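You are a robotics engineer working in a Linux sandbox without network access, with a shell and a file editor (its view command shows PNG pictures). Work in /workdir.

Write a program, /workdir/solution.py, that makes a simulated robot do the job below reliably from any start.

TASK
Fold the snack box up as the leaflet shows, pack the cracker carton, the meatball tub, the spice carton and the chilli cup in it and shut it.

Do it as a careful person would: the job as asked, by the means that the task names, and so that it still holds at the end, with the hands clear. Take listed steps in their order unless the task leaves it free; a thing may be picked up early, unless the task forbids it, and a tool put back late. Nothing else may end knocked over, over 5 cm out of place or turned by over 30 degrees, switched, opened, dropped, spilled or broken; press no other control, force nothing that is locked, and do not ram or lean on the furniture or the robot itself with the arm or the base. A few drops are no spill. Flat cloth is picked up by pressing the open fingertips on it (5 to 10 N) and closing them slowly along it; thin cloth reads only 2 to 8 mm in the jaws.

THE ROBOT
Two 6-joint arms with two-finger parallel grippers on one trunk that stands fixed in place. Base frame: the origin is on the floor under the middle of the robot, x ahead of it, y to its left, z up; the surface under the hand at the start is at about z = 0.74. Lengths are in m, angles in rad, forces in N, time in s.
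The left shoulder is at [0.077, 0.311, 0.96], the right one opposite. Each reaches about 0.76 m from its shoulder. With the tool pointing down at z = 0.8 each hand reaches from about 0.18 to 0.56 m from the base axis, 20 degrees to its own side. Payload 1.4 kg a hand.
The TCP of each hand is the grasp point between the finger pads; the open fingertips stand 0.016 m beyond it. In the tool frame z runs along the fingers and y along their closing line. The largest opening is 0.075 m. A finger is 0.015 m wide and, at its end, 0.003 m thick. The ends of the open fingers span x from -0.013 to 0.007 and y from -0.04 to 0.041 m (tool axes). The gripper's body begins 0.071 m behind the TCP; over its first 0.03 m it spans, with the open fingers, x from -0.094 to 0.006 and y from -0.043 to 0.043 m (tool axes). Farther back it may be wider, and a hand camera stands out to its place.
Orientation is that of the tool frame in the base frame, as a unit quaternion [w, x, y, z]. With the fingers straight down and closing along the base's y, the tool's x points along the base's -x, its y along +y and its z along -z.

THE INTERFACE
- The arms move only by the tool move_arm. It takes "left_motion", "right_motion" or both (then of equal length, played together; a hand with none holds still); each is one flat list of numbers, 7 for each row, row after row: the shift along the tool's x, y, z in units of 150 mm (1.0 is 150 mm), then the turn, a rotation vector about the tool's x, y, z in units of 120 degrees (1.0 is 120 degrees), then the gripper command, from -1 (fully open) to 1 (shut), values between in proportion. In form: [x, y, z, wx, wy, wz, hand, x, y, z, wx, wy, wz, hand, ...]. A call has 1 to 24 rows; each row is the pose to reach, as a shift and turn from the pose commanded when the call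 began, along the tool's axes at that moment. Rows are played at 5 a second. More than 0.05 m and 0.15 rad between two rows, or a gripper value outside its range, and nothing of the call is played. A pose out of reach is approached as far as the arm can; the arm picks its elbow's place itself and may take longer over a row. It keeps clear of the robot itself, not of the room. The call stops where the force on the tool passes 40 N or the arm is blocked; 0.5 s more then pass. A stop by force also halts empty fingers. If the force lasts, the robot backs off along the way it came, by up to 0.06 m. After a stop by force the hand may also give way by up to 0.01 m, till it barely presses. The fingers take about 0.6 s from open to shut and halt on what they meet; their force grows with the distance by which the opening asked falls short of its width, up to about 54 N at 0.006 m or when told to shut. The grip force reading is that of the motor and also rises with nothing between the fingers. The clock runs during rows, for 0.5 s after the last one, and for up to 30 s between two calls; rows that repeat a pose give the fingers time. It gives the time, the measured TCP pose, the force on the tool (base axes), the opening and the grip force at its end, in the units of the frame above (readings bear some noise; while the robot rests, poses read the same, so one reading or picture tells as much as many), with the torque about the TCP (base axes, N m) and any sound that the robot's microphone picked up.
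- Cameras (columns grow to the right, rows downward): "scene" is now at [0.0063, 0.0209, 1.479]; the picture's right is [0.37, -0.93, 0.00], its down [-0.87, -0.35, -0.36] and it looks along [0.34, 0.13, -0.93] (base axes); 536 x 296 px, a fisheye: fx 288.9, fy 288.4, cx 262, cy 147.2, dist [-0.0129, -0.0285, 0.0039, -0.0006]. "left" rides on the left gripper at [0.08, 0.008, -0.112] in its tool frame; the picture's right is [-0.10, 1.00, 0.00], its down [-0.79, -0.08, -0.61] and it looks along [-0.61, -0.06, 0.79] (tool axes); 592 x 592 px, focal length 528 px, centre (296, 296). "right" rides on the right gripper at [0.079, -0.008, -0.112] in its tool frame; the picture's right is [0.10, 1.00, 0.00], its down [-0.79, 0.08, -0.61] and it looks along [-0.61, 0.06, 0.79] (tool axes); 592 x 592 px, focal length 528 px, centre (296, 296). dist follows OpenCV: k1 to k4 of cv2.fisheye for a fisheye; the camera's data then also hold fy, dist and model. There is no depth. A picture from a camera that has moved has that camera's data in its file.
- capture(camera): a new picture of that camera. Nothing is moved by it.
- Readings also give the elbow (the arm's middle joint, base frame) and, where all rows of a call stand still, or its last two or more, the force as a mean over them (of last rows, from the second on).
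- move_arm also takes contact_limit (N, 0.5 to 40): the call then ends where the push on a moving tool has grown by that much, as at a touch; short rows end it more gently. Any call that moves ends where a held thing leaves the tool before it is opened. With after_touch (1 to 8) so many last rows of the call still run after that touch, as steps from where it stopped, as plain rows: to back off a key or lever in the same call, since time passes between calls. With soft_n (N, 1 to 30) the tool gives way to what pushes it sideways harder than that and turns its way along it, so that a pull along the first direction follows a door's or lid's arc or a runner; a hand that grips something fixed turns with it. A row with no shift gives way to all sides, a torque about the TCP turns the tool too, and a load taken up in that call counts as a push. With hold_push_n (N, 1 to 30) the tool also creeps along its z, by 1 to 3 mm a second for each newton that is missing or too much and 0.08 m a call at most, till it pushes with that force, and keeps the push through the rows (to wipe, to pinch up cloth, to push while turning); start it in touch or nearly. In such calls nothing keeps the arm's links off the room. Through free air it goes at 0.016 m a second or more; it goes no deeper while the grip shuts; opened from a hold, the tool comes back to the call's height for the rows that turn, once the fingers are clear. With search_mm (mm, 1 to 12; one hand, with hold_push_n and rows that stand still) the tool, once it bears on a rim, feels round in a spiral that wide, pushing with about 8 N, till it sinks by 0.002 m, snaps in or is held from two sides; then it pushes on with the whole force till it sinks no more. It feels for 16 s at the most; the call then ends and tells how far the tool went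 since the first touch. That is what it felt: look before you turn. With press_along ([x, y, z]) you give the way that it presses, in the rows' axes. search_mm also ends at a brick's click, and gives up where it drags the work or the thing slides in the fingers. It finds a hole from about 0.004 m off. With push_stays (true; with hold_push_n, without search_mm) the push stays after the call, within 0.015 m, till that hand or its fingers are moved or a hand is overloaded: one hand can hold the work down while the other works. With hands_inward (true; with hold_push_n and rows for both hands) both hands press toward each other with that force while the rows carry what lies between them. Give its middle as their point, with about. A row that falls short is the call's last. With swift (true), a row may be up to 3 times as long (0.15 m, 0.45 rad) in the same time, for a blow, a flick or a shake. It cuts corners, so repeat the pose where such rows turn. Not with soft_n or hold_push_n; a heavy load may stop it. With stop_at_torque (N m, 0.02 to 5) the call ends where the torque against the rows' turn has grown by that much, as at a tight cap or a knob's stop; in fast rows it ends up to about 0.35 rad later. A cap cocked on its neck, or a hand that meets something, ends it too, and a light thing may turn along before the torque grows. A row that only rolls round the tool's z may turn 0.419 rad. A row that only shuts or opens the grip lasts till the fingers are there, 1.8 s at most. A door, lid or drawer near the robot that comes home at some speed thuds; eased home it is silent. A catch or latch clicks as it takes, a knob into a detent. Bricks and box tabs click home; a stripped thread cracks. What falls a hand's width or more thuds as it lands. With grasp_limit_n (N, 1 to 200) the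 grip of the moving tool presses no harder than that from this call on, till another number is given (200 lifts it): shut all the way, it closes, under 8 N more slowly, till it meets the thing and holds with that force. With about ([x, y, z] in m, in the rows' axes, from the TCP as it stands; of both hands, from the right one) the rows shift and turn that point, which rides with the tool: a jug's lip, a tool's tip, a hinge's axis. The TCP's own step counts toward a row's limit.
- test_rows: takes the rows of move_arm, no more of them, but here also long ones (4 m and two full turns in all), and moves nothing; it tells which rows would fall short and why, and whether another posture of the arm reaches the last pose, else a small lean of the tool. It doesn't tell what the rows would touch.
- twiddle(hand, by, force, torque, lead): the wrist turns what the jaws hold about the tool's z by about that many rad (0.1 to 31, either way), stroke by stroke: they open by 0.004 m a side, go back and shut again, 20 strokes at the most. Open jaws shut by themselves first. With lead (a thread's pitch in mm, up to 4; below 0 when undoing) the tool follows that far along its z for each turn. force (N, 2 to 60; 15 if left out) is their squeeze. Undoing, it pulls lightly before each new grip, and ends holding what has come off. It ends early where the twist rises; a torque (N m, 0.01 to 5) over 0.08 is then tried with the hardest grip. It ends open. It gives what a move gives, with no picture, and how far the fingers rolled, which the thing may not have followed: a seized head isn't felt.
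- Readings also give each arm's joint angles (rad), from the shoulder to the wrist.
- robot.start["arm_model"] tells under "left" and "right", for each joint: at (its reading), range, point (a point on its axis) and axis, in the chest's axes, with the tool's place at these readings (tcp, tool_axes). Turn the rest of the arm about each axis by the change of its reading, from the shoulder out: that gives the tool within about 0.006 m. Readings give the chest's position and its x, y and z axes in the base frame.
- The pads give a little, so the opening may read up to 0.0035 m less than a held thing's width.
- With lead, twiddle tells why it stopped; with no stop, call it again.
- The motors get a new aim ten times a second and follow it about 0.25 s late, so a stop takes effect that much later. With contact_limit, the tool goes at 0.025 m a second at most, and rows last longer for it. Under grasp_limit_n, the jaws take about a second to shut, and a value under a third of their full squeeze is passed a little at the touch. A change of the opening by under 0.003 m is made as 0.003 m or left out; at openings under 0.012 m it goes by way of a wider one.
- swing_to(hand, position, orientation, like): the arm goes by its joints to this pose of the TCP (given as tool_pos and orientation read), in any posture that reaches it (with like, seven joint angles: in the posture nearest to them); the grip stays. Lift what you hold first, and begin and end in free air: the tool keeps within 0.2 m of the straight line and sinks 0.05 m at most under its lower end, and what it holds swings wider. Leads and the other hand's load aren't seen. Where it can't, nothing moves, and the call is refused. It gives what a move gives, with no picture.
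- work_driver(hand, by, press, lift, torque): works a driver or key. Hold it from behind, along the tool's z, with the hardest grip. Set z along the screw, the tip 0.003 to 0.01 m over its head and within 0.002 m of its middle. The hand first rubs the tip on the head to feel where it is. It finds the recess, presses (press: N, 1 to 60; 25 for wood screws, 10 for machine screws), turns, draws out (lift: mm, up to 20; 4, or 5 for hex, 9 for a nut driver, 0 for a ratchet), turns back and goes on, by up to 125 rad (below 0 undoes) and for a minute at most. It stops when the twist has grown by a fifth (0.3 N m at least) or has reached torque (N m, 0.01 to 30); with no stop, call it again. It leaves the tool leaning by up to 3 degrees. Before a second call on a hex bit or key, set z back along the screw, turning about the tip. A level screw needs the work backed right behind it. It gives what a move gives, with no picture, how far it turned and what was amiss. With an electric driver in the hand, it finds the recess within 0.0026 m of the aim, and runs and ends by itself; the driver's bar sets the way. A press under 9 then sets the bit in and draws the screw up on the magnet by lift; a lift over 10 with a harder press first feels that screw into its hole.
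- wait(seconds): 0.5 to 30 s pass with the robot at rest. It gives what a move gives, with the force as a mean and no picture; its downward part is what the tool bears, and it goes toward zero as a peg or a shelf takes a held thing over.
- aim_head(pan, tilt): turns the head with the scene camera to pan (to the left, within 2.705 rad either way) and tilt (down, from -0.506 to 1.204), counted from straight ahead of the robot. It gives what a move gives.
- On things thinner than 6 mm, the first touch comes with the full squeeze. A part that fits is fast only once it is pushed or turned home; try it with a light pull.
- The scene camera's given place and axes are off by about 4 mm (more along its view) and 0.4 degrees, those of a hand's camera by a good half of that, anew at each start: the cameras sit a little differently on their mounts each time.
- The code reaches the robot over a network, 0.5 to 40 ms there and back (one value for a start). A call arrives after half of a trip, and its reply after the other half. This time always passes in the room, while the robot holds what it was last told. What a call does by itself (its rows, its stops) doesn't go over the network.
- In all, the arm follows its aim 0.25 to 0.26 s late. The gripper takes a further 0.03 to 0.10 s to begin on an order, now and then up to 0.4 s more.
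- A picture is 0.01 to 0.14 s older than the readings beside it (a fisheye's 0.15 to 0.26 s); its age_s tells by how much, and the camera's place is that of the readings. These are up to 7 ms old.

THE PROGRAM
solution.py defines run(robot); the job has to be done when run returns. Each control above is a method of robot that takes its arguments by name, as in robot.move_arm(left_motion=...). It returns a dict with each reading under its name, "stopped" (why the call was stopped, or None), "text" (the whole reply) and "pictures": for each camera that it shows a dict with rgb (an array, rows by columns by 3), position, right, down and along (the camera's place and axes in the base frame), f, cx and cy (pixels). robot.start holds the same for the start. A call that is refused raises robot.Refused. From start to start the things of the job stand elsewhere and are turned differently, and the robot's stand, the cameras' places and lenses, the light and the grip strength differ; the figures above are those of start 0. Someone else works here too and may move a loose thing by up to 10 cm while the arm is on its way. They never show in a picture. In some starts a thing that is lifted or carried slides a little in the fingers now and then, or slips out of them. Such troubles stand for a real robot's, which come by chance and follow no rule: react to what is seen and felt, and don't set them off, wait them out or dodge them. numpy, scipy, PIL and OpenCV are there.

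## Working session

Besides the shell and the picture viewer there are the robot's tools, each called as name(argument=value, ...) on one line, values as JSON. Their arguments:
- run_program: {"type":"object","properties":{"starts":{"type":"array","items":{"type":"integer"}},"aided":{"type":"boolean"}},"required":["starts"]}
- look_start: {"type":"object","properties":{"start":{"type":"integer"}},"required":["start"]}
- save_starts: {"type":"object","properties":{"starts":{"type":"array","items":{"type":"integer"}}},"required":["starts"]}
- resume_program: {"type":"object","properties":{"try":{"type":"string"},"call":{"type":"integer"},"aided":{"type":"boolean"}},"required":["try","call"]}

Start 0 reads:
time_s: 0.0
left_tool_pos: [0.3356, 0.5124, 0.9546]
left_orientation: [0.001, -0.002, 1.0, 0.008]
left_wrist_force: [0.9, -0.3, 0.4]
left_ft_torque: [0.03, 0.01, -0.04]
left_gripper_width: 0.0749
left_grasp_force: 0.1
left_joint angles: [-0.581, 0.428, 0.0, 1.405, 1.3, 1.583, -0.578]
left_elbow: [0.1682, 0.371, 1.2]
right_tool_pos: [0.2542, -0.0945, 1.0115]
right_orientation: [-0.003, -0.002, 1.0, 0.0]
right_wrist_force: [-0.5, -0.6, 0.0]
right_ft_torque: [-0.01, -0.03, -0.02]
right_gripper_width: 0.0749
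right_grasp_force: 0.0
right_joint angles: [0.709, 0.175, 0.0, 1.511, 1.461, 1.566, 0.707]
right_elbow: [0.1099, -0.2571, 1.22]
chest position: [0.0001, 0.0001, 0.9599]
chest axes: [[1.0, 0.0004, 0.0], [-0.0004, 1.0, 0.0], [0.0, 0.0, 1.0]]
head pan, tilt: [0.379, 1.201]
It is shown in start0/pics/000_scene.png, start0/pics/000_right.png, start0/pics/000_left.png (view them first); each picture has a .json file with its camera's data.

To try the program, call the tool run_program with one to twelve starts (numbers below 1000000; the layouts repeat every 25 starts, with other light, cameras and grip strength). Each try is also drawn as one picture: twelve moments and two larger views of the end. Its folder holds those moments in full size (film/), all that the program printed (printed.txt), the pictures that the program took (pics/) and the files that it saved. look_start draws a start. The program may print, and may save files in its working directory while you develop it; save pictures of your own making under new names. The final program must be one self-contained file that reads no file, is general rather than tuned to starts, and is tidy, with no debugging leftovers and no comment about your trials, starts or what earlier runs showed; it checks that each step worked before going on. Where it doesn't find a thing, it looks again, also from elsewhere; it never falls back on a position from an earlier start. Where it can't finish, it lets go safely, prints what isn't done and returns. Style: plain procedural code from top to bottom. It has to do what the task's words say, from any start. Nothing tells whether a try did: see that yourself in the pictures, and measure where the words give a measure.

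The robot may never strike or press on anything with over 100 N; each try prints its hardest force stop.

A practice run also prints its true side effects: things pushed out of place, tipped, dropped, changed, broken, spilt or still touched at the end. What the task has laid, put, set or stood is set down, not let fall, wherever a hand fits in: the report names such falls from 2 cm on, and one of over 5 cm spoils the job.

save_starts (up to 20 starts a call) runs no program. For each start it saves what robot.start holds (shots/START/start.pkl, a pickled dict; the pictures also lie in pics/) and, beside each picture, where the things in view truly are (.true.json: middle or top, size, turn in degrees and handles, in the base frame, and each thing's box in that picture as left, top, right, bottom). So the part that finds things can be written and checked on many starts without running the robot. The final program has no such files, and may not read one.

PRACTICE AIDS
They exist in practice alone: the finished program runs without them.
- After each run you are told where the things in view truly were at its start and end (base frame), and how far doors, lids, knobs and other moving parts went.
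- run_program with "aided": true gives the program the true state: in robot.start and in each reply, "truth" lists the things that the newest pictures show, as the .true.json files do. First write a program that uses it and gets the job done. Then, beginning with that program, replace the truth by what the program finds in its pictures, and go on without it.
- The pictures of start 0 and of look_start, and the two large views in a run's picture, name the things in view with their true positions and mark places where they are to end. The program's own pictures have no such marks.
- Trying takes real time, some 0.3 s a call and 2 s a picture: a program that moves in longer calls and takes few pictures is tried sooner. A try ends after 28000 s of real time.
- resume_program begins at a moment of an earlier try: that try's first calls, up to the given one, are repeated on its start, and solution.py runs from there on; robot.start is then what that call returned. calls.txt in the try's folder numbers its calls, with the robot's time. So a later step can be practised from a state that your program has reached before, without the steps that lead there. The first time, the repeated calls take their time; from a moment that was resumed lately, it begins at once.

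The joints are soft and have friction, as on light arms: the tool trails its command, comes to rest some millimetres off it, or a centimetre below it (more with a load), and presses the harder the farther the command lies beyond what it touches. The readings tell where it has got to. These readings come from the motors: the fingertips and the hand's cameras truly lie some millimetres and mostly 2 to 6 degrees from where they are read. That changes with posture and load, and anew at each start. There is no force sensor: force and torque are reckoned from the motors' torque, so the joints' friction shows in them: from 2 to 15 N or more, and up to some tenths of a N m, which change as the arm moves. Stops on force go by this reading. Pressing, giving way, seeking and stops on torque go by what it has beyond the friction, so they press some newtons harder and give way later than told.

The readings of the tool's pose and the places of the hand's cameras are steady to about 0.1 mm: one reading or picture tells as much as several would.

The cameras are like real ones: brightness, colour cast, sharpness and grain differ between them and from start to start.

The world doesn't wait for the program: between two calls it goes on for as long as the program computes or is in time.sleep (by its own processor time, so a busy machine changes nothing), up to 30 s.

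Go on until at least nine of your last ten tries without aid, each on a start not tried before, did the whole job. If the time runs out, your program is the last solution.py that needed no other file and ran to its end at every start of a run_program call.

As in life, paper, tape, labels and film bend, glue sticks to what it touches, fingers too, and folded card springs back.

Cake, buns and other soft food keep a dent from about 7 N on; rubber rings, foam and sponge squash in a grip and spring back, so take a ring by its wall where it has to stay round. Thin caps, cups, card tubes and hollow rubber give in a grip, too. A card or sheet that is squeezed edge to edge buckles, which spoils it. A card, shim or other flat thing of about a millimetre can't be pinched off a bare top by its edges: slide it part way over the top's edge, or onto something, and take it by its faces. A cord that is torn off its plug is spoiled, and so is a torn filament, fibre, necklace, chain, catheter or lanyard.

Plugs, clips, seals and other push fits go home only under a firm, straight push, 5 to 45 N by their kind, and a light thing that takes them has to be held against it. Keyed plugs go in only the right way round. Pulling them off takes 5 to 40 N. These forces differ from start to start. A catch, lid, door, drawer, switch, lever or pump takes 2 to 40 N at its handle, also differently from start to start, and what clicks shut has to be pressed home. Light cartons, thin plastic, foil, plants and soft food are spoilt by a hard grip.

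```bash
cd /workdir; ls -laR . | head -50; cat start0/pics/*.json; nproc; free -g; python3 -V; python3 -c "import cv2, scipy, numpy; print(cv2.__version__, scipy.__version__, numpy.__version__)"
```

```text
.:
total 16
drwxr-xr-x  4 agent agent 4096 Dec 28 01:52 .
drwxr-xr-x 22 root  root  4096 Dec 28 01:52 ..
drwxr-xr-x  2 agent agent 4096 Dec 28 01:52 pics
drwxr-xr-x  3 agent agent 4096 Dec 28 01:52 start0

./pics:
total 8
drwxr-xr-x 2 agent agent 4096 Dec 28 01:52 .
drwxr-xr-x 4 agent agent 4096 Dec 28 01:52 ..

./start0:
total 12
drwxr-xr-x 3 agent agent 4096 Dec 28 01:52 .
drwxr-xr-x 4 agent agent 4096 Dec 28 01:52 ..
drwxr-xr-x 2 agent agent 4096 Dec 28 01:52 pics

./start0/pics:
total 1100
drwxr-xr-x 2 agent agent   4096 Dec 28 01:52 .
drwxr-xr-x 3 agent agent   4096 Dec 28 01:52 ..
-rw-r--r-- 1 agent agent    199 Jan  1  1970 000_left.json
-rw-r--r-- 1 agent agent 466901 Jan  1  1970 000_left.png
-rw-r--r-- 1 agent agent    198 Jan  1  1970 000_right.json
-rw-r--r-- 1 agent agent 404075 Jan  1  1970 000_right.png
-rw-r--r-- 1 agent agent    274 Jan  1  1970 000_scene.json
-rw-r--r-- 1 agent agent 230294 Jan  1  1970 000_scene.png
{"position": [0.2562, 0.5186, 1.0659], "right": [0.0935, 0.9955, 0.0151], "down": [0.7862, -0.0831, 0.6123], "along": [0.6109, -0.0453, -0.7904], "f": 528.4, "cx": 296.0, "cy": 296.0, "age_s": 0.077}{"position": [0.1757, -0.1017, 1.1242], "right": [-0.0999, 0.995, 0.0011], "down": [0.7916, 0.0788, 0.6059], "along": [0.6028, 0.0614, -0.7955], "f": 528.4, "cx": 296.0, "cy": 296.0, "age_s": 0.067}{"position": [0.0063, 0.0209, 1.479], "right": [0.3707, -0.9287, 0.0], "down": [-0.8656, -0.3455, -0.3624], "along": [0.3365, 0.1343, -0.932], "f": 288.9, "cx": 262.0, "cy": 147.2, "fy": 288.4, "dist": [-0.0129, -0.0285, 0.0039, -0.0006], "model":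 "fisheye", "age_s": 0.241}2
               total        used        free      shared  buff/cache   available
Mem:               3           0           3           0           0           3
Swap:              0           0           0
Python 3.13.15
4.12.0 1.16.1 2.3.5
```

View /workdir/start0/pics/000_scene.png

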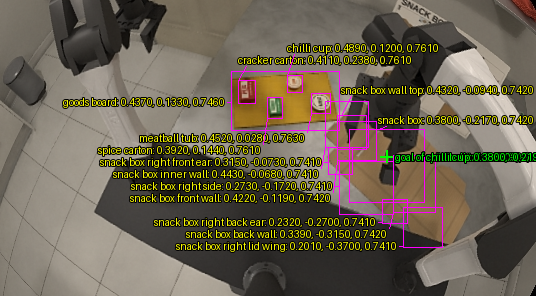

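View /workdir/start0/pics/000_right.png

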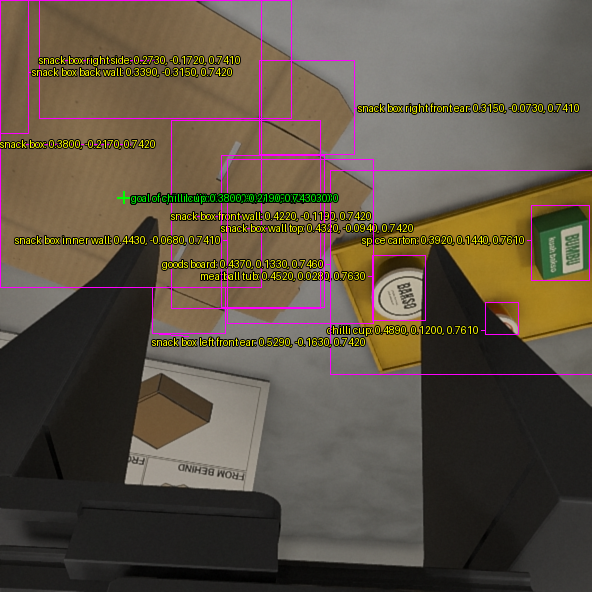

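View /workdir/start0/pics/000_left.png

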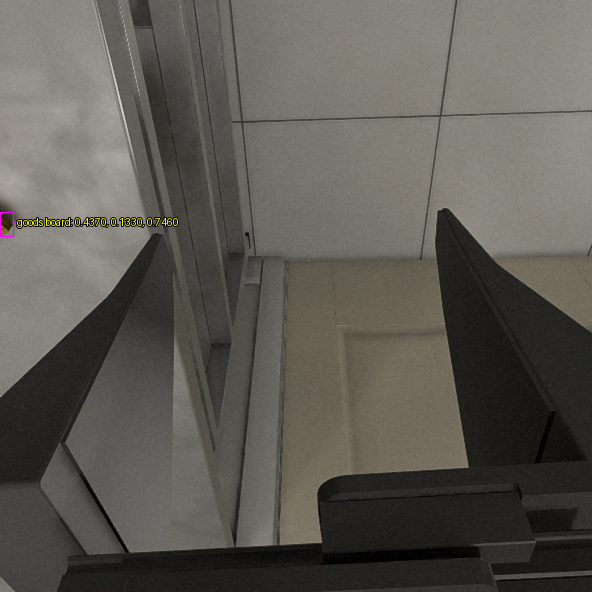

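save_starts(starts=[0,1,2,3,4,5,6,7,8,9,10,11,12,13,14,15,16,17,18,19])

```text
shots/0: start.pkl, pics/000_scene.true.json, pics/000_right.true.json, pics/000_left.true.json
shots/1: start.pkl, pics/000_scene.true.json, pics/000_right.true.json, pics/000_left.true.json
shots/2: start.pkl, pics/000_scene.true.json, pics/000_right.true.json, pics/000_left.true.json
shots/3: start.pkl, pics/000_scene.true.json, pics/000_right.true.json, pics/000_left.true.json
shots/4: start.pkl, pics/000_scene.true.json, pics/000_right.true.json, pics/000_left.true.json
shots/5: start.pkl, pics/000_scene.true.json, pics/000_right.true.json, pics/000_left.true.json
shots/6: start.pkl, pics/000_scene.true.json, pics/000_right.true.json, pics/000_left.true.json
shots/7: start.pkl, pics/000_scene.true.json, pics/000_right.true.json, pics/000_left.true.json
shots/8: start.pkl, pics/000_scene.true.json, pics/000_right.true.json, pics/000_left.true.json
shots/9: start.pkl, pics/000_scene.true.json, pics/000_right.true.json, pics/000_left.true.json
shots/10: start.pkl, pics/000_scene.true.json, pics/000_right.true.json, pics/000_left.true.json
shots/11: start.pkl, pics/000_scene.true.json, pics/000_right.true.json, pics/000_left.true.json
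shots/12: start.pkl, pics/000_scene.true.json, pics/000_right.true.json, pics/000_left.true.json
shots/13: start.pkl, pics/000_scene.true.json, pics/000_right.true.json, pics/000_left.true.json
shots/14: start.pkl, pics/000_scene.true.json, pics/000_right.true.json, pics/000_left.true.json
shots/15: start.pkl, pics/000_scene.true.json, pics/000_right.true.json, pics/000_left.true.json
shots/16: start.pkl, pics/000_scene.true.json, pics/000_right.true.json, pics/000_left.true.json
shots/17: start.pkl, pics/000_scene.true.json, pics/000_right.true.json, pics/000_left.true.json
shots/18: start.pkl, pics/000_scene.true.json, pics/000_right.true.json, pics/000_left.true.json
shots/19: start.pkl, pics/000_scene.true.json, pics/000_right.true.json, pics/000_left.true.json
```

look_start(start=1)

```text
time_s: 0.0
left_tool_pos: [0.3127, 0.1202, 0.9917]
left_orientation: [0.003, -0.001, 1.0, -0.002]
left_wrist_force: [0.3, 0.4, -0.5]
left_ft_torque: [0.0, 0.0, 0.03]
left_gripper_width: 0.0751
left_grasp_force: 0.0
left_joint angles: [0.545, 0.284, 0.0, 1.452, 1.4, 1.571, 0.546]
left_elbow: [0.1398, 0.2509, 1.213]
right_tool_pos: [0.3488, -0.1822, 0.9525]
right_orientation: [-0.002, -0.001, 1.0, 0.002]
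right_wrist_force: [-0.7, 0.4, 0.8]
right_ft_torque: [0.0, -0.02, -0.01]
right_gripper_width: 0.0751
right_grasp_force: 0.1
right_joint angles: [0.339, 0.316, 0.0, 1.567, 1.26, 1.566, 0.335]
right_elbow: [0.156, -0.2662, 1.211]
chest position: [0.0001, 0.0001, 0.9601]
chest axes: [[1.0, 0.0, 0.0], [0.0, 1.0, 0.0], [0.0, 0.0, 1.0]]
head pan, tilt: [0.075, 0.717]
pictures: runs/002_start1/pics/000_scene.png, runs/002_start1/pics/000_right.png, runs/002_start1/pics/000_left.png
```

```bash
cd /workdir; ls -R shots/0 runs; cat shots/0/pics/000_scene.true.json; echo; python3 -c "
import pickle
s=pickle.load(open('shots/0/start.pkl','rb'))
for k,v in s.items():
    if k=='pictures':
        for c,p in v.items(): print(c,{a:(b if a!='rgb' else b.shape) for a,b in p.items()})
    else: print(k,repr(v))
"
```

```text
runs:
002_start1

runs/002_start1:
pics

runs/002_start1/pics:
000_left.json
000_left.png
000_right.json
000_right.png
000_scene.json
000_scene.png

shots/0:
pics
start.pkl

shots/0/pics:
000_left.json
000_left.png
000_left.true.json
000_right.json
000_right.png
000_right.true.json
000_scene.json
000_scene.png
000_scene.true.json
{"time_s": 0.0, "things": [{"name": "snack box", "centre": [0.38, -0.217, 0.742], "size": [0.183, 0.163, 0.003], "yaw": 157.0, "tilt": 0, "foot_top_z": [0.74, 0.743], "box": [349, 129, 424, 202]}, {"name": "cracker carton", "centre": [0.411, 0.238, 0.761], "size": [0.066, 0.044, 0.024], "yaw": 27.0, "tilt": 0, "foot_top_z": [0.749, 0.773], "box": [238, 80, 255, 103]}, {"name": "snack box inside", "top": [0.38, -0.219, 0.743], "size": [0.156, 0.126], "yaw": 157.0}, {"name": "meatball tub", "centre": [0.452, 0.028, 0.763], "size": [0.056, 0.056, 0.026], "yaw": 27.0, "tilt": 0, "foot_top_z": [0.749, 0.776], "box": [311, 93, 330, 113]}, {"name":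 "spice carton", "centre": [0.392, 0.144, 0.761], "size": [0.052, 0.036, 0.022], "yaw": 27.0, "tilt": 0, "foot_top_z": [0.749, 0.772], "box": [267, 97, 282, 118]}, {"name": "chilli cup", "centre": [0.489, 0.12, 0.761], "size": [0.044, 0.044, 0.024], "yaw": 27.0, "tilt": 0, "foot_top_z": [0.749, 0.773], "box": [287, 75, 302, 92]}, {"name": "snack box right front ear", "centre": [0.315, -0.073, 0.741], "handles": [[0.328, -0.054, 0.741]], "moves": "turns", "axis": [0.92, -0.39, 0.0], "pivot": [0.303, -0.1, 0.741], "now": -0.0, "shut_open": [90.0, 0.0], "box": [328, 147, 352, 174]}, {"name": "snack box right side", "centre": [0.273, -0.172, 0.741], "moves": "turns", "axis": [0.39, 0.92, 0.0], "pivot": [0.296, -0.182, 0.741], "now": 0.0, "shut_open": [90.0, 0.0], "box": [339, 161, 393, 214]}, {"name": "snack box front wall", "centre": [0.422, -0.119, 0.742], "moves": "turns", "axis": [0.92, -0.39, 0.0], "pivot": [0.412, -0.142, 0.742], "now": 0.0, "shut_open": [90.0, 0.0], "box": [337, 121, 376, 160]}, {"name": "snack box wall top", "centre": [0.432, -0.094, 0.742], "moves": "turns", "axis": [0.92, -0.39, 0.0], "pivot": [0.431, -0.097, 0.742], "now": -0.0, "shut_open": [90.0, 0.0], "box": [337, 115, 366, 149]}, {"name": "snack box right back ear", "centre": [0.232, -0.27, 0.741], "handles": [[0.228, -0.29, 0.741]], "moves": "turns", "axis": [-0.92, 0.39, 0.0], "pivot": [0.242, -0.244, 0.741], "now": 0.0, "shut_open": [90.0, 0.0], "box": [382, 199, 407, 223]}, {"name": "snack box inner wall", "centre": [0.443, -0.068, 0.741], "handles": [[0.449, -0.053, 0.741]], "moves": "turns", "axis": [0.92, -0.39, 0.0], "pivot": [0.434, -0.091, 0.742], "now": -0.0, "shut_open": [90.0, 0.0], "box": [325, 101, 368, 147]}, {"name": "snack box back wall", "centre": [0.339, -0.315, 0.742], "moves":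 "turns", "axis": [-0.92, 0.39, 0.0], "pivot": [0.348, -0.292, 0.742], "now": -0.0, "shut_open": [90.0, 0.0], "box": [393, 155, 435, 212]}, {"name": "goods board", "centre": [0.437, 0.133, 0.746], "size": [0.17, 0.3, 0.012], "yaw": 27.0, "tilt": 0, "foot_top_z": [0.74, 0.753], "box": [231, 71, 339, 130]}, {"name": "snack box left front ear", "centre": [0.529, -0.163, 0.742], "handles": [[0.529, -0.138, 0.742]], "moves": "turns", "axis": [0.92, -0.39, 0.0], "pivot": [0.518, -0.19, 0.742], "now": -0.0, "shut_open": [90.0, 0.0]}, {"name": "snack box right lid wing", "centre": [0.201, -0.37, 0.741], "handles": [[0.183, -0.375, 0.741]], "moves": "turns", "axis": [0.39, 0.92, 0.0], "pivot": [0.219, -0.374, 0.741], "now": 0.0, "shut_open": [90.0, 0.0], "box": [403, 207, 442, 247]}]}
stopped None
text 'time_s: 0.0\nleft_tool_pos: [0.3356, 0.5124, 0.9546]\nleft_orientation: [0.001, -0.002, 1.0, 0.008]\nleft_wrist_force: [0.9, -0.3, 0.4]\nleft_ft_torque: [0.03, 0.01, -0.04]\nleft_gripper_width: 0.0749\nleft_grasp_force: 0.1\nleft_joint angles: [-0.581, 0.428, 0.0, 1.405, 1.3, 1.583, -0.578]\nleft_elbow: [0.1682, 0.371, 1.2]\nright_tool_pos: [0.2542, -0.0945, 1.0115]\nright_orientation: [-0.003, -0.002, 1.0, 0.0]\nright_wrist_force: [-0.5, -0.6, 0.0]\nright_ft_torque: [-0.01, -0.03, -0.02]\nright_gripper_width: 0.0749\nright_grasp_force: 0.0\nright_joint angles: [0.709, 0.175, 0.0, 1.511, 1.461, 1.566, 0.707]\nright_elbow: [0.1099, -0.2571, 1.22]\nchest position: [0.0001, 0.0001, 0.9599]\nchest axes: [[1.0, 0.0004, 0.0], [-0.0004, 1.0, 0.0], [0.0, 0.0, 1.0]]\nhead pan, tilt: [0.379, 1.201]'
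time_s 0.0
left_tool_pos [0.3356, 0.5124, 0.9546]
left_orientation [0.001, -0.002, 1.0, 0.008]
left_wrist_force [0.9, -0.3, 0.4]
left_ft_torque [0.03, 0.01, -0.04]
left_gripper_width 0.0749
left_grasp_force 0.1
left_joint angles [-0.581, 0.428, 0.0, 1.405, 1.3, 1.583, -0.578]
left_elbow [0.1682, 0.371, 1.2]
right_tool_pos [0.2542, -0.0945, 1.0115]
right_orientation [-0.003, -0.002, 1.0, 0.0]
right_wrist_force [-0.5, -0.6, 0.0]
right_ft_torque [-0.01, -0.03, -0.02]
right_gripper_width 0.0749
right_grasp_force 0.0
right_joint angles [0.709, 0.175, 0.0, 1.511, 1.461, 1.566, 0.707]
right_elbow [0.1099, -0.2571, 1.22]
chest position [0.0001, 0.0001, 0.9599]
chest axes [[1.0, 0.0004, 0.0], [-0.0004, 1.0, 0.0], [0.0, 0.0, 1.0]]
head pan, tilt [0.379, 1.201]
scene {'position': array([0.0063, 0.0209, 1.479 ]), 'right': array([ 0.3707, -0.9287,  0.    ]), 'down': array([-0.8656, -0.3455, -0.3624]), 'along': array([ 0.3365,  0.1343, -0.932 ]), 'f': 288.9, 'cx': 262.0, 'cy': 147.2, 'fy': 288.4, 'dist': array([-0.0129, -0.0285,  0.0039, -0.0006]), 'model': 'fisheye', 'age_s': 0.241, 'rgb': (296, 536, 3)}
right {'position': array([ 0.1757, -0.1017,  1.1242]), 'right': array([-0.0999,  0.995 ,  0.0011]), 'down': array([0.7916, 0.0788, 0.6059]), 'along': array([ 0.6028,  0.0614, -0.7955]), 'f': 528.4, 'cx': 296.0, 'cy': 296.0, 'age_s': 0.067, 'rgb': (592, 592, 3)}
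left {'position': array([0.2562, 0.5186, 1.0659]), 'right': array([0.0935, 0.9955, 0.0151]), 'down': array([ 0.7862, -0.0831,  0.6123]), 'along': array([ 0.6109, -0.0453, -0.7904]), 'f': 528.4, 'cx': 296.0, 'cy': 296.0, 'age_s': 0.077, 'rgb': (592, 592, 3)}
arm_model {'left': {'at': [-0.58119, 0.42673, 0.0, 1.40499, 1.29992, 1.58249, -0.57735], 'range': [[-2.58309, 3.01942], [-1.53589, 2.05949], [0.0, 0.0], [0.03491, 3.05433], [-1.53589, 1.53589], [0.03491, 3.10669], [-2.05949, 2.05949]], 'point': [[0.06, 0.3, -0.0409], [0.0767, 0.311, 0.0], [0.0767, 0.311, 0.0], [0.1681, 0.371, 0.2403], [0.3789, 0.5094, 0.2351], [0.4125, 0.5315, 0.1615], [0.3795, 0.5104, 0.1258]], 'axis': [[0.0, 0.0, -1.0], [-0.549, 0.8358, 0.0], [0.0, 0.0, 0.0], [-0.549, 0.8358, 0.0], [-0.549, 0.8358, 0.0], [0.8358, 0.549, 0.01], [-0.0019, -0.0152, 0.9999]], 'slides': [False, False, False, False, False, False, False], 'tcp': [0.3358, 0.5122, -0.0053], 'tool_axes': [[-1.0, -0.0039, -0.002], [-0.0039, 0.9999, 0.0152], [0.0019, 0.0152, -0.9999]]}, 'right': {'at': [0.7093, 0.17418, 0.0, 1.51146, 1.46154, 1.56539, 0.70703], 'range': [[-2.58309, 3.01942], [-1.53589, 2.05949], [0.0, 0.0], [0.03491, 3.05433], [-1.53589, 1.53589], [0.03491, 3.10669], [-2.05949, 2.05949]], 'point': [[0.06, -0.3, -0.0409], [0.0752, -0.287, 0.0], [0.0752, -0.287, 0.0], [0.1099, -0.2571, 0.26], [0.2998, -0.0941, 0.2915], [0.3294, -0.0687, 0.2173], [0.2992, -0.0944, 0.1822]], 'axis': [[0.0, 0.0, 1.0], [-0.6513, 0.7588, 0.0], [0.0, 0.0, 0.0], [-0.6513, 0.7588, 0.0], [-0.6513, 0.7588, 0.0], [-0.7588, -0.6513, 0.0057], [-0.0078, 0.0003, -1.0]], 'slides': [False, False, False, False, False, False, False], 'tcp': [0.2542, -0.0945, 0.0516], 'tool_axes': [[-1.0, -0.0023, 0.0078], [-0.0023, 1.0, 0.0004], [-0.0078, 0.0003, -1.0]]}}
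```

View /workdir/runs/002_start1/pics/000_scene.png

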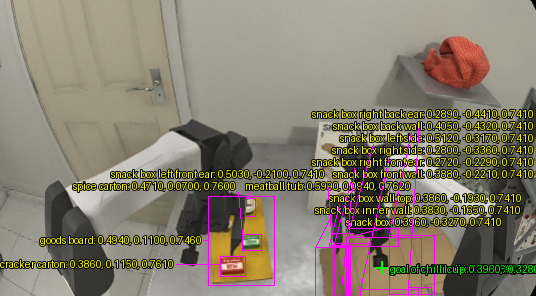

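save_starts(starts=[20,21,22,23,24])

```text
shots/20: start.pkl, pics/000_scene.true.json, pics/000_right.true.json, pics/000_left.true.json
shots/21: start.pkl, pics/000_scene.true.json, pics/000_right.true.json, pics/000_left.true.json
shots/22: start.pkl, pics/000_scene.true.json, pics/000_right.true.json, pics/000_left.true.json
shots/23: start.pkl, pics/000_scene.true.json, pics/000_right.true.json, pics/000_left.true.json
shots/24: start.pkl, pics/000_scene.true.json, pics/000_right.true.json, pics/000_left.true.json
```

```bash
cd /workdir; mkdir -p tools tmp; cat > tools/layouts.py <<'E'
import json,glob,pickle,numpy as np,cv2
ims=[]
for s in range(25):
    T={}
    for c in ['scene','left','right']:
        for t in json.load(open(f'shots/{s}/pics/000_{c}.true.json'))['things']: T[t['name']]=t
    print(s, end=' ')
    for n in ['snack box','snack box inside','goods board','cracker carton','meatball tub','spice carton','chilli cup']:
        t=T.get(n)
        print('\n   ',n, (t.get('centre',t.get('top')),t['size'],t['yaw']) if t else None, end='')
    print('\n   ',[n for n in T if 'snack box' not in n and n not in ['goods board','cracker carton','meatball tub','spice carton','chilli cup']])
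    st=pickle.load(open(f'shots/{s}/start.pkl','rb'))
    im=st['pictures']['scene']['rgb'][:,:,::-1].copy()
    cv2.putText(im,str(s),(5,25),0,0.8,(0,0,255),2)
    ims.append(cv2.resize(im,(536,296)))
for k in range(2):
    sub=ims[k*12:k*12+12]
    cv2.imwrite(f'tmp/lay{k}.png',np.vstack([np.hstack(sub[i*3:i*3+3]) for i in range(4)]))
E
python3 tools/layouts.py
```

```text
0 
    snack box ([0.38, -0.217, 0.742], [0.183, 0.163, 0.003], 157.0)
    snack box inside ([0.38, -0.219, 0.743], [0.156, 0.126], 157.0)
    goods board ([0.437, 0.133, 0.746], [0.17, 0.3, 0.012], 27.0)
    cracker carton ([0.411, 0.238, 0.761], [0.066, 0.044, 0.024], 27.0)
    meatball tub ([0.452, 0.028, 0.763], [0.056, 0.056, 0.026], 27.0)
    spice carton ([0.392, 0.144, 0.761], [0.052, 0.036, 0.022], 27.0)
    chilli cup ([0.489, 0.12, 0.761], [0.044, 0.044, 0.024], 27.0)
    []
1 
    snack box ([0.396, -0.327, 0.741], [0.183, 0.163, 0.003], -175.0)
    snack box inside ([0.396, -0.328, 0.743], [0.156, 0.126], -175.0)
    goods board ([0.494, 0.11, 0.746], [0.17, 0.3, 0.012], 101.0)
    cracker carton ([0.386, 0.115, 0.761], [0.066, 0.044, 0.024], 101.0)
    meatball tub ([0.599, 0.094, 0.762], [0.056, 0.056, 0.026], 101.0)
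    spice carton ([0.471, 0.07, 0.76], [0.052, 0.036, 0.022], 101.0)
    chilli cup ([0.521, 0.155, 0.761], [0.044, 0.044, 0.024], 101.0)
    []
2 
    snack box ([0.458, -0.087, 0.741], [0.183, 0.163, 0.003], -168.0)
    snack box inside ([0.458, -0.088, 0.743], [0.156, 0.126], -168.0)
    goods board ([0.497, 0.321, 0.746], [0.17, 0.3, 0.012], -153.0)
    cracker carton ([0.523, 0.216, 0.761], [0.066, 0.044, 0.024], -153.0)
    meatball tub ([0.483, 0.426, 0.762], [0.056, 0.056, 0.026], -153.0)
    spice carton ([0.542, 0.31, 0.76], [0.052, 0.036, 0.022], -153.0)
    chilli cup ([0.445, 0.334, 0.761], [0.044, 0.044, 0.024], -153.0)
    []
3 
    snack box ([0.348, -0.163, 0.741], [0.183, 0.163, 0.003], -177.0)
    snack box inside ([0.348, -0.165, 0.743], [0.156, 0.126], -177.0)
    goods board ([0.486, 0.178, 0.746], [0.17, 0.3, 0.012], -99.0)
    cracker carton ([0.586, 0.137, 0.761], [0.066, 0.044, 0.024], -99.0)
    meatball tub ([0.393, 0.229, 0.762], [0.056, 0.056, 0.026], -99.0)
    spice carton ([0.521, 0.208, 0.76], [0.052, 0.036, 0.022], -99.0)
    chilli cup ([0.445, 0.144, 0.761], [0.044, 0.044, 0.024], -99.0)
    []
4 
    snack box ([0.392, -0.187, 0.741], [0.183, 0.163, 0.003], -180.0)
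    snack box inside ([0.392, -0.189, 0.743], [0.156, 0.126], -180.0)
    goods board ([0.426, 0.173, 0.746], [0.17, 0.3, 0.012], 144.0)
    cracker carton ([0.344, 0.103, 0.761], [0.066, 0.044, 0.024], 144.0)
    meatball tub ([0.513, 0.233, 0.762], [0.056, 0.056, 0.026], 144.0)
    spice carton ([0.437, 0.128, 0.76], [0.052, 0.036, 0.022], 144.0)
    chilli cup ([0.414, 0.225, 0.761], [0.044, 0.044, 0.024], 144.0)
    []
5 
    snack box ([0.527, -0.183, 0.741], [0.183, 0.163, 0.003], 151.0)
    snack box inside ([0.527, -0.184, 0.743], [0.156, 0.126], 151.0)
    goods board None
    cracker carton ([0.509, 0.14, 0.761], [0.066, 0.044, 0.024], 173.0)
    meatball tub ([0.593, 0.336, 0.762], [0.056, 0.056, 0.026], 173.0)
    spice carton ([0.578, 0.207, 0.76], [0.052, 0.036, 0.022], 173.0)
    chilli cup ([0.511, 0.281, 0.761], [0.044, 0.044, 0.024], 173.0)
    []
6 
    snack box ([0.338, -0.075, 0.741], [0.183, 0.163, 0.003], -160.0)
    snack box inside ([0.338, -0.077, 0.743], [0.156, 0.126], -160.0)
    goods board ([0.447, 0.265, 0.746], [0.17, 0.3, 0.012], 5.0)
    cracker carton ([0.463, 0.372, 0.761], [0.066, 0.044, 0.024], 5.0)
    meatball tub ([0.42, 0.163, 0.762], [0.056, 0.056, 0.026], 5.0)
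    spice carton ([0.409, 0.292, 0.76], [0.052, 0.036, 0.022], 5.0)
    chilli cup ([0.489, 0.234, 0.761], [0.044, 0.044, 0.024], 5.0)
    []
7 
    snack box ([0.42, -0.213, 0.741], [0.183, 0.163, 0.003], -171.0)
    snack box inside ([0.421, -0.215, 0.743], [0.156, 0.126], -171.0)
    goods board ([0.538, 0.188, 0.746], [0.17, 0.3, 0.012], 98.0)
    cracker carton ([0.431, 0.198, 0.761], [0.066, 0.044, 0.024], 98.0)
    meatball tub ([0.642, 0.168, 0.762], [0.056, 0.056, 0.026], 98.0)
    spice carton ([0.513, 0.149, 0.76], [0.052, 0.036, 0.022], 98.0)
    chilli cup ([0.567, 0.233, 0.761], [0.044, 0.044, 0.024], 98.0)
    []
8 
    snack box ([0.458, -0.253, 0.741], [0.183, 0.163, 0.003], -170.0)
    snack box inside ([0.458, -0.255, 0.743], [0.156, 0.126], -170.0)
    goods board ([0.529, 0.123, 0.746], [0.17, 0.3, 0.012], 70.0)
    cracker carton ([0.439, 0.182, 0.761], [0.066, 0.044, 0.024], 70.0)
    meatball tub ([0.611, 0.056, 0.762], [0.056, 0.056, 0.026], 70.0)
    spice carton ([0.489, 0.1, 0.76], [0.052, 0.036, 0.022], 70.0)
    chilli cup ([0.575, 0.148, 0.761], [0.044, 0.044, 0.024], 70.0)
    []
9 
    snack box ([0.341, -0.143, 0.741], [0.183, 0.163, 0.003], -165.0)
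    snack box inside ([0.341, -0.145, 0.743], [0.156, 0.126], -165.0)
    goods board ([0.464, 0.249, 0.746], [0.17, 0.3, 0.012], 178.0)
    cracker carton ([0.435, 0.145, 0.761], [0.066, 0.044, 0.024], 178.0)
    meatball tub ([0.502, 0.348, 0.762], [0.056, 0.056, 0.026], 178.0)
    spice carton ([0.498, 0.218, 0.76], [0.052, 0.036, 0.022], 178.0)
    chilli cup ([0.425, 0.285, 0.761], [0.044, 0.044, 0.024], 178.0)
    []
10 
    snack box ([0.435, -0.17, 0.741], [0.183, 0.163, 0.003], 175.0)
    snack box inside ([0.434, -0.172, 0.743], [0.156, 0.126], 175.0)
    goods board None
    cracker carton ([0.682, 0.206, 0.761], [0.066, 0.044, 0.024], -81.0)
    meatball tub ([0.47, 0.232, 0.762], [0.056, 0.056, 0.026], -81.0)
    spice carton ([0.598, 0.253, 0.76], [0.052, 0.036, 0.022], -81.0)
    chilli cup ([0.547, 0.168, 0.761], [0.044, 0.044, 0.024], -81.0)
    []
11 
    snack box ([0.398, -0.169, 0.741], [0.183, 0.163, 0.003], 176.0)
    snack box inside ([0.398, -0.171, 0.743], [0.156, 0.126], 176.0)
    goods board ([0.483, 0.171, 0.746], [0.17, 0.3, 0.012], -114.0)
    cracker carton ([0.569, 0.106, 0.761], [0.066, 0.044, 0.024], -114.0)
    meatball tub ([0.406, 0.244, 0.762], [0.056, 0.056, 0.026], -114.0)
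    spice carton ([0.525, 0.191, 0.76], [0.052, 0.036, 0.022], -114.0)
    chilli cup ([0.435, 0.149, 0.761], [0.044, 0.044, 0.024], -114.0)
    []
12 
    snack box ([0.384, -0.107, 0.741], [0.183, 0.163, 0.003], 177.0)
    snack box inside ([0.384, -0.109, 0.743], [0.156, 0.126], 177.0)
    goods board None
    cracker carton ([0.383, 0.253, 0.761], [0.066, 0.044, 0.024], 102.0)
    meatball tub ([0.596, 0.238, 0.762], [0.056, 0.056, 0.026], 102.0)
    spice carton ([0.469, 0.211, 0.76], [0.052, 0.036, 0.022], 102.0)
    chilli cup ([0.517, 0.298, 0.761], [0.044, 0.044, 0.024], 102.0)
    []
13 
    snack box ([0.393, -0.144, 0.741], [0.183, 0.163, 0.003], -154.0)
    snack box inside ([0.393, -0.145, 0.743], [0.156, 0.126], -154.0)
    goods board None
    cracker carton ([0.358, 0.18, 0.761], [0.066, 0.044, 0.024], 125.0)
    meatball tub ([0.56, 0.249, 0.762], [0.056, 0.056, 0.026], 125.0)
    spice carton ([0.454, 0.174, 0.76], [0.052, 0.036, 0.022], 125.0)
    chilli cup ([0.464, 0.273, 0.761], [0.044, 0.044, 0.024], 125.0)
    []
14 
    snack box ([0.461, -0.065, 0.742], [0.183, 0.163, 0.003], -166.0)
    snack box inside ([0.461, -0.066, 0.743], [0.156, 0.126], -166.0)
    goods board ([0.482, 0.217, 0.746], [0.17, 0.3, 0.012], 76.0)
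    cracker carton ([0.386, 0.268, 0.761], [0.066, 0.044, 0.024], 76.0)
    meatball tub ([0.57, 0.159, 0.763], [0.056, 0.056, 0.026], 76.0)
    spice carton ([0.444, 0.191, 0.761], [0.052, 0.036, 0.022], 76.0)
    chilli cup ([0.526, 0.247, 0.761], [0.044, 0.044, 0.024], 76.0)
    []
15 
    snack box ([0.413, -0.307, 0.741], [0.183, 0.163, 0.003], 157.0)
    snack box inside ([0.412, -0.308, 0.743], [0.156, 0.126], 157.0)
    goods board None
    cracker carton ([0.474, -0.013, 0.761], [0.066, 0.044, 0.024], -169.0)
    meatball tub ([0.495, 0.199, 0.762], [0.056, 0.056, 0.026], -169.0)
    spice carton ([0.519, 0.072, 0.76], [0.052, 0.036, 0.022], -169.0)
    chilli cup ([0.433, 0.122, 0.761], [0.044, 0.044, 0.024], -169.0)
    []
16 
    snack box ([0.37, -0.137, 0.741], [0.183, 0.163, 0.003], 173.0)
    snack box inside None
    goods board ([0.449, 0.182, 0.746], [0.17, 0.3, 0.012], -83.0)
    cracker carton ([0.556, 0.17, 0.761], [0.066, 0.044, 0.024], -83.0)
    meatball tub ([0.346, 0.206, 0.762], [0.056, 0.056, 0.026], -83.0)
    spice carton ([0.475, 0.221, 0.76], [0.052, 0.036, 0.022], -83.0)
    chilli cup ([0.419, 0.139, 0.761], [0.044, 0.044, 0.024], -83.0)
    []
17 
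    snack box ([0.393, -0.135, 0.741], [0.183, 0.163, 0.003], 160.0)
    snack box inside ([0.392, -0.137, 0.743], [0.156, 0.126], 160.0)
    goods board ([0.467, 0.209, 0.746], [0.17, 0.3, 0.012], 150.0)
    cracker carton ([0.394, 0.13, 0.761], [0.066, 0.044, 0.024], 150.0)
    meatball tub ([0.547, 0.278, 0.762], [0.056, 0.056, 0.026], 150.0)
    spice carton ([0.483, 0.165, 0.76], [0.052, 0.036, 0.022], 150.0)
    chilli cup ([0.45, 0.259, 0.761], [0.044, 0.044, 0.024], 150.0)
    []
18 
    snack box ([0.496, -0.228, 0.741], [0.183, 0.163, 0.003], 167.0)
    snack box inside ([0.495, -0.23, 0.743], [0.156, 0.126], 167.0)
    goods board None
    cracker carton ([0.488, 0.103, 0.761], [0.066, 0.044, 0.024], 96.0)
    meatball tub ([0.698, 0.064, 0.762], [0.056, 0.056, 0.026], 96.0)
    spice carton ([0.569, 0.051, 0.76], [0.052, 0.036, 0.022], 96.0)
    chilli cup ([0.626, 0.133, 0.761], [0.044, 0.044, 0.024], 96.0)
    []
19 
    snack box ([0.282, -0.237, 0.741], [0.183, 0.163, 0.003], 164.0)
    snack box inside ([0.282, -0.238, 0.743], [0.156, 0.126], 164.0)
    goods board None
    cracker carton ([0.384, 0.095, 0.761], [0.066, 0.044, 0.024], 100.0)
    meatball tub ([0.596, 0.07, 0.762], [0.056, 0.056, 0.026], 100.0)
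    spice carton ([0.468, 0.048, 0.76], [0.052, 0.036, 0.022], 100.0)
    chilli cup ([0.52, 0.133, 0.761], [0.044, 0.044, 0.024], 100.0)
    []
20 
    snack box ([0.371, -0.254, 0.741], [0.183, 0.163, 0.003], -177.0)
    snack box inside ([0.371, -0.256, 0.743], [0.156, 0.126], -177.0)
    goods board None
    cracker carton ([0.391, 0.024, 0.761], [0.066, 0.044, 0.024], 166.0)
    meatball tub ([0.5, 0.207, 0.762], [0.056, 0.056, 0.026], 166.0)
    spice carton ([0.468, 0.081, 0.76], [0.052, 0.036, 0.022], 166.0)
    chilli cup ([0.411, 0.163, 0.761], [0.044, 0.044, 0.024], 166.0)
    []
21 
    snack box ([0.438, -0.221, 0.741], [0.183, 0.163, 0.003], 169.0)
    snack box inside ([0.438, -0.223, 0.743], [0.156, 0.126], 169.0)
    goods board None
    cracker carton ([0.441, 0.056, 0.761], [0.066, 0.044, 0.024], -162.0)
    meatball tub ([0.434, 0.27, 0.762], [0.056, 0.056, 0.026], -162.0)
    spice carton ([0.475, 0.146, 0.76], [0.052, 0.036, 0.022], -162.0)
    chilli cup ([0.383, 0.185, 0.761], [0.044, 0.044, 0.024], -162.0)
    []
22 
    snack box ([0.485, -0.117, 0.741], [0.183, 0.163, 0.003], 167.0)
    snack box inside None
    goods board None
    cracker carton ([0.507, 0.205, 0.761], [0.066, 0.044, 0.024], 142.0)
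    meatball tub ([0.681, 0.329, 0.762], [0.056, 0.056, 0.026], 142.0)
    spice carton ([0.6, 0.227, 0.76], [0.052, 0.036, 0.022], 142.0)
    chilli cup ([0.582, 0.325, 0.761], [0.044, 0.044, 0.024], 142.0)
    []
23 
    snack box ([0.412, -0.288, 0.741], [0.183, 0.163, 0.003], 179.0)
    snack box inside ([0.412, -0.289, 0.743], [0.156, 0.126], 179.0)
    goods board ([0.468, 0.081, 0.746], [0.17, 0.3, 0.012], 2.0)
    cracker carton ([0.489, 0.187, 0.761], [0.066, 0.044, 0.024], 2.0)
    meatball tub ([0.436, -0.02, 0.762], [0.056, 0.056, 0.026], 2.0)
    spice carton ([0.432, 0.11, 0.76], [0.052, 0.036, 0.022], 2.0)
    chilli cup ([0.509, 0.048, 0.761], [0.044, 0.044, 0.024], 2.0)
    []
24 
    snack box ([0.42, -0.139, 0.741], [0.183, 0.163, 0.003], -168.0)
    snack box inside ([0.421, -0.141, 0.743], [0.156, 0.126], -168.0)
    goods board ([0.43, 0.192, 0.746], [0.17, 0.3, 0.012], 93.0)
    cracker carton ([0.324, 0.212, 0.761], [0.066, 0.044, 0.024], 93.0)
    meatball tub ([0.531, 0.161, 0.762], [0.056, 0.056, 0.026], 93.0)
    spice carton ([0.402, 0.155, 0.76], [0.052, 0.036, 0.022], 93.0)
    chilli cup ([0.463, 0.233, 0.761], [0.044, 0.044, 0.024], 93.0)
    []
```

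View /workdir/tmp/lay0.png

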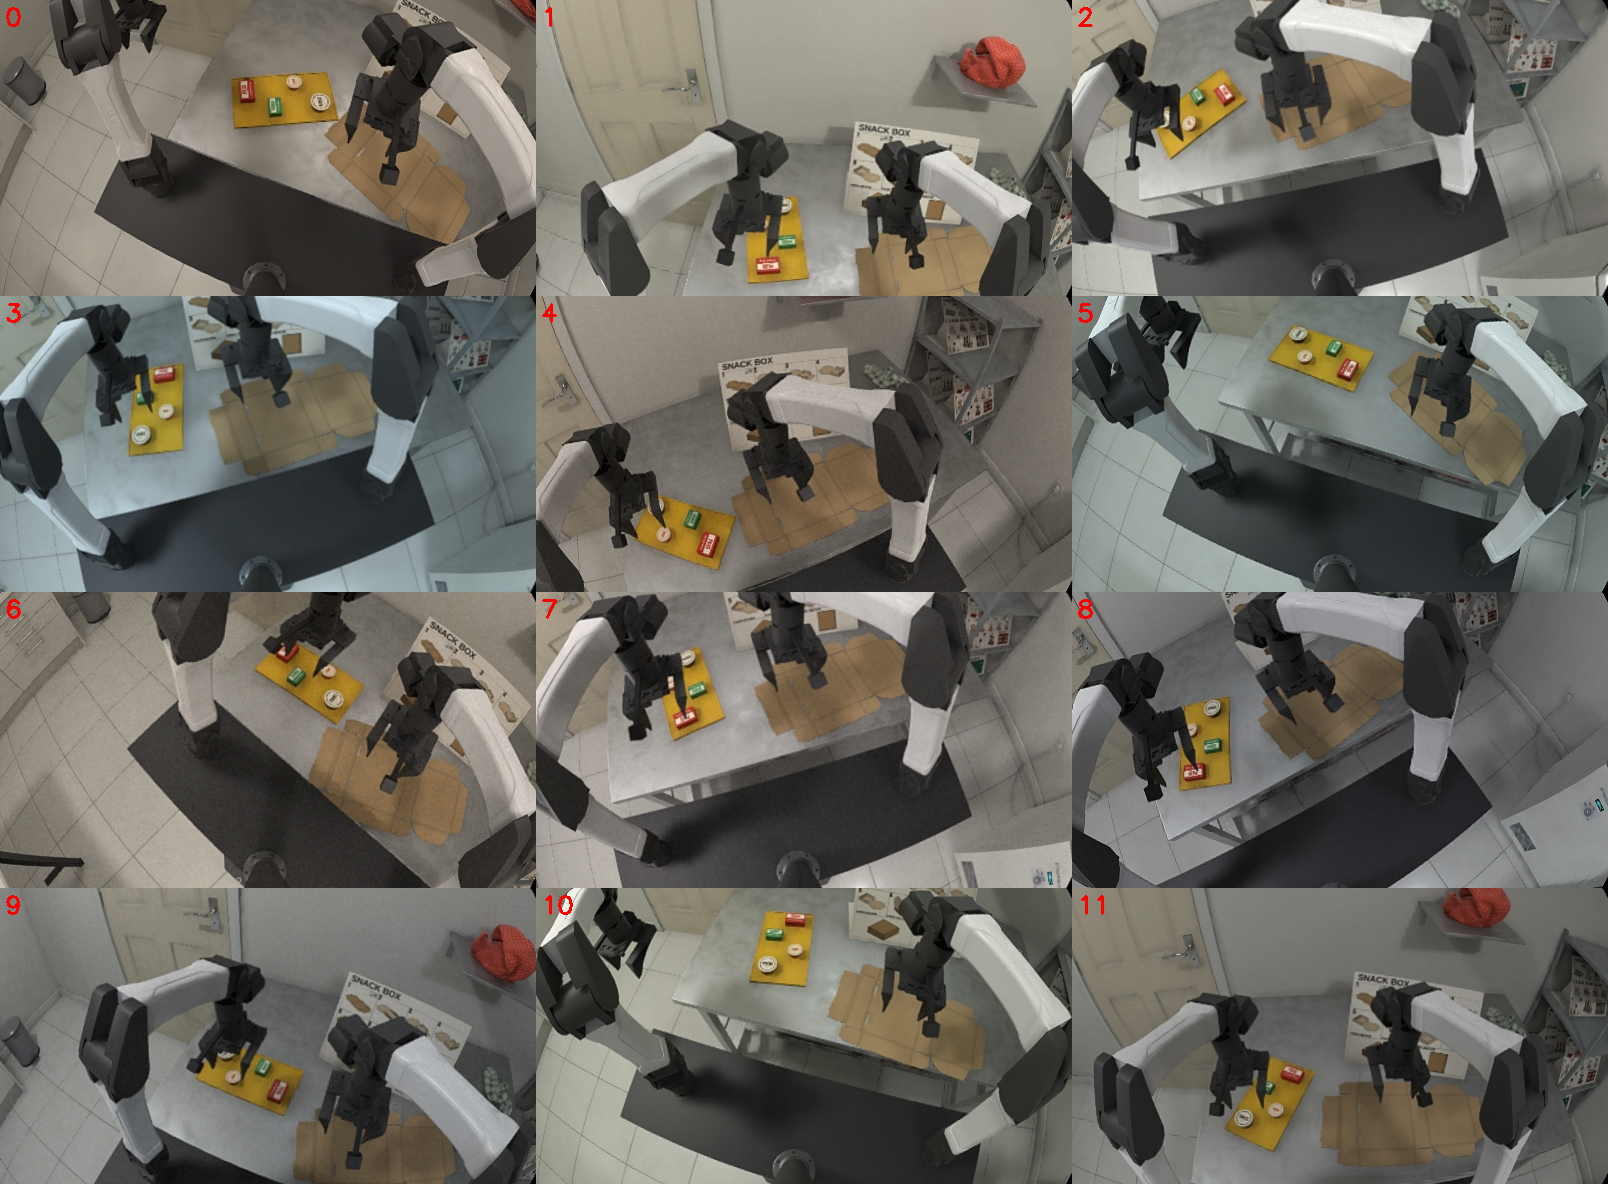

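```bash
cd /workdir; cat > tools/geom.py <<'E'
import json,glob,pickle,numpy as np,cv2,collections
acc=collections.defaultdict(list); ex={}
for s in range(25):
    T={}
    for c in ['scene','left','right']:
        for t in json.load(open(f'shots/{s}/pics/000_{c}.true.json'))['things']: T[t['name']]=t
    b=T['snack box']; c=np.array(b['centre']); c[2]=0.74
    # refine yaw from pivots
    a=np.radians(b['yaw']-180)
    if 'snack box front wall' in T and 'snack box back wall' in T:
        d=np.array(T['snack box inner wall' if 'snack box inner wall' in T else 'snack box front wall']['pivot'])-np.array(T['snack box back wall']['pivot']); a=np.arctan2(d[1],d[0])-np.pi/2
    R=np.array([[np.cos(a),-np.sin(a),0],[np.sin(a),np.cos(a),0],[0,0,1]])
    for n,t in T.items():
        if 'pivot' in t:
            acc[n].append(np.r_[(np.array(t['centre'])-c)@R,(np.array(t['pivot'])-c)@R,np.array(t['axis'])@R,(np.array(t.get('handles',[[np.nan]*3])[0])-c)@R])
            ex[n]=t['shut_open']
        elif n=='snack box inside': acc[n].append(np.r_[(np.array(t['top'])-c)@R])
np.set_printoptions(precision=1,suppress=True,linewidth=200)
for n,v in sorted(acc.items()):
    v=np.array(v); print(f'{n:32s}',len(v),v.mean(0)*1000,ex.get(n), 'sd',v.std(0).max().round(4))
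E
python3 tools/geom.py
```

```text
snack box back wall              25 [    0.1  -106.2     1.1    -0.1   -81.5     1.1 -1000.7    -0.4     0.      nan     nan     nan] [90.0, 0.0] sd nan
snack box front wall             25 [  -0.1  106.3    1.1   -0.1   81.6    1.1 1000.7    0.4    0.     nan    nan    nan] [90.0, 0.0] sd nan
snack box inner wall             25 [  -0.2  161.6    1.    -0.1  137.5    1.1 1000.7    0.4    0.    -0.1  177.8    1. ] [90.0, 0.0] sd 0.0033
snack box inside                 23 [-0.1 -1.7  3. ] None sd 0.0005
snack box left back ear          4 [  116.   -105.6     1.    116.7   -78.2     1.  -1000.4     1.1     0.    106.3  -126.6     1. ] [90.0, 0.0] sd 0.0037
snack box left front ear         22 [ 116.   107.6    1.   116.7   78.3    1.  1000.5    0.1    0.   105.9  130.3    1. ] [90.0, 0.0] sd 0.0033
snack box left side              24 [  116.1    -0.      1.     91.5    -0.      1.      0.3 -1000.8     0.      nan     nan     nan] [90.0, 0.0] sd nan
snack box lid                    3 [    0.3  -207.3     1.     -0.   -130.6     1.  -1000.5    -2.7     0.      nan     nan     nan] [90.0, 0.0] sd nan
snack box right back ear         24 [ -116.   -105.8     1.   -116.8   -78.2     1.  -1000.9    -0.5     0.   -111.7  -126.8     1. ] [90.0, 0.0] sd 0.0033
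snack box right front ear        25 [-116.2  107.4    1.  -116.8   78.2    1.  1000.7    0.4    0.  -111.8  130.2    1. ] [90.0, 0.0] sd 0.0033
snack box right lid wing         9 [-105.5 -210.6    1.1  -87.  -207.4    1.1   -2.1  999.9    0.  -119.7 -222.     1.1] [90.0, 0.0] sd 0.0031
snack box right side             25 [-116.3   -0.     1.   -91.5   -0.     1.    -0.4 1000.7    0.     nan    nan    nan] [90.0, 0.0] sd nan
snack box wall top               25 [  -0.1  134.1    1.1   -0.1  130.6    1.1 1000.7    0.4    0.     nan    nan    nan] [90.0, 0.0] sd nan
```

```bash
cd /workdir; cat > solution.py <<'E'
import numpy as np, json, time
from scipy.spatial.transform import Rotation as Rot
def quat(R):
    q=Rot.from_matrix(R).as_quat(); return [float(q[3]),float(q[0]),float(q[1]),float(q[2])]
def mat(q): return Rot.from_quat([q[1],q[2],q[3],q[0]]).as_matrix()
DOWN=np.diag([-1.,1,-1])
def Rz(a): return Rot.from_rotvec([0,0,np.radians(a)]).as_matrix()
def Ry(a): return Rot.from_rotvec([0,np.radians(a),0]).as_matrix()
def run(robot):
    print([a for a in dir(robot) if not a.startswith('_')])
    print(json.dumps(robot.start.get('truth')))
    r=robot.swing_to(hand='left',position=[0.25,0.45,1.05],orientation=quat(DOWN)); print(r['text'])
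    r=robot.swing_to(hand='right',position=[0.2,-0.6,1.05],orientation=quat(Rz(-60)@DOWN)); print(r['text'])
    r=robot.aim_head(pan=-0.3,tilt=1.0); print(r['text']); print(r.keys())
    r=robot.capture(camera='scene'); print(r['text']); print(json.dumps(r.get('truth')))
    for p,R in [([0.52,-0.2,0.98],Ry(-10)@DOWN),([0.55,-0.1,0.95],Ry(-15)@DOWN),([0.55,-0.3,0.95],Ry(-15)@DOWN),([0.40,-0.15,1.1],Ry(35)@DOWN),([0.40,-0.35,1.1],Ry(35)@DOWN)]:
        try:
            r=robot.swing_to(hand='right',position=p,orientation=quat(R)); print(r['text'])
            r=robot.capture(camera='right'); print(json.dumps(r.get('truth')))
        except robot.Refused as e: print('refused',e)
E
```

```text
(no output)
```

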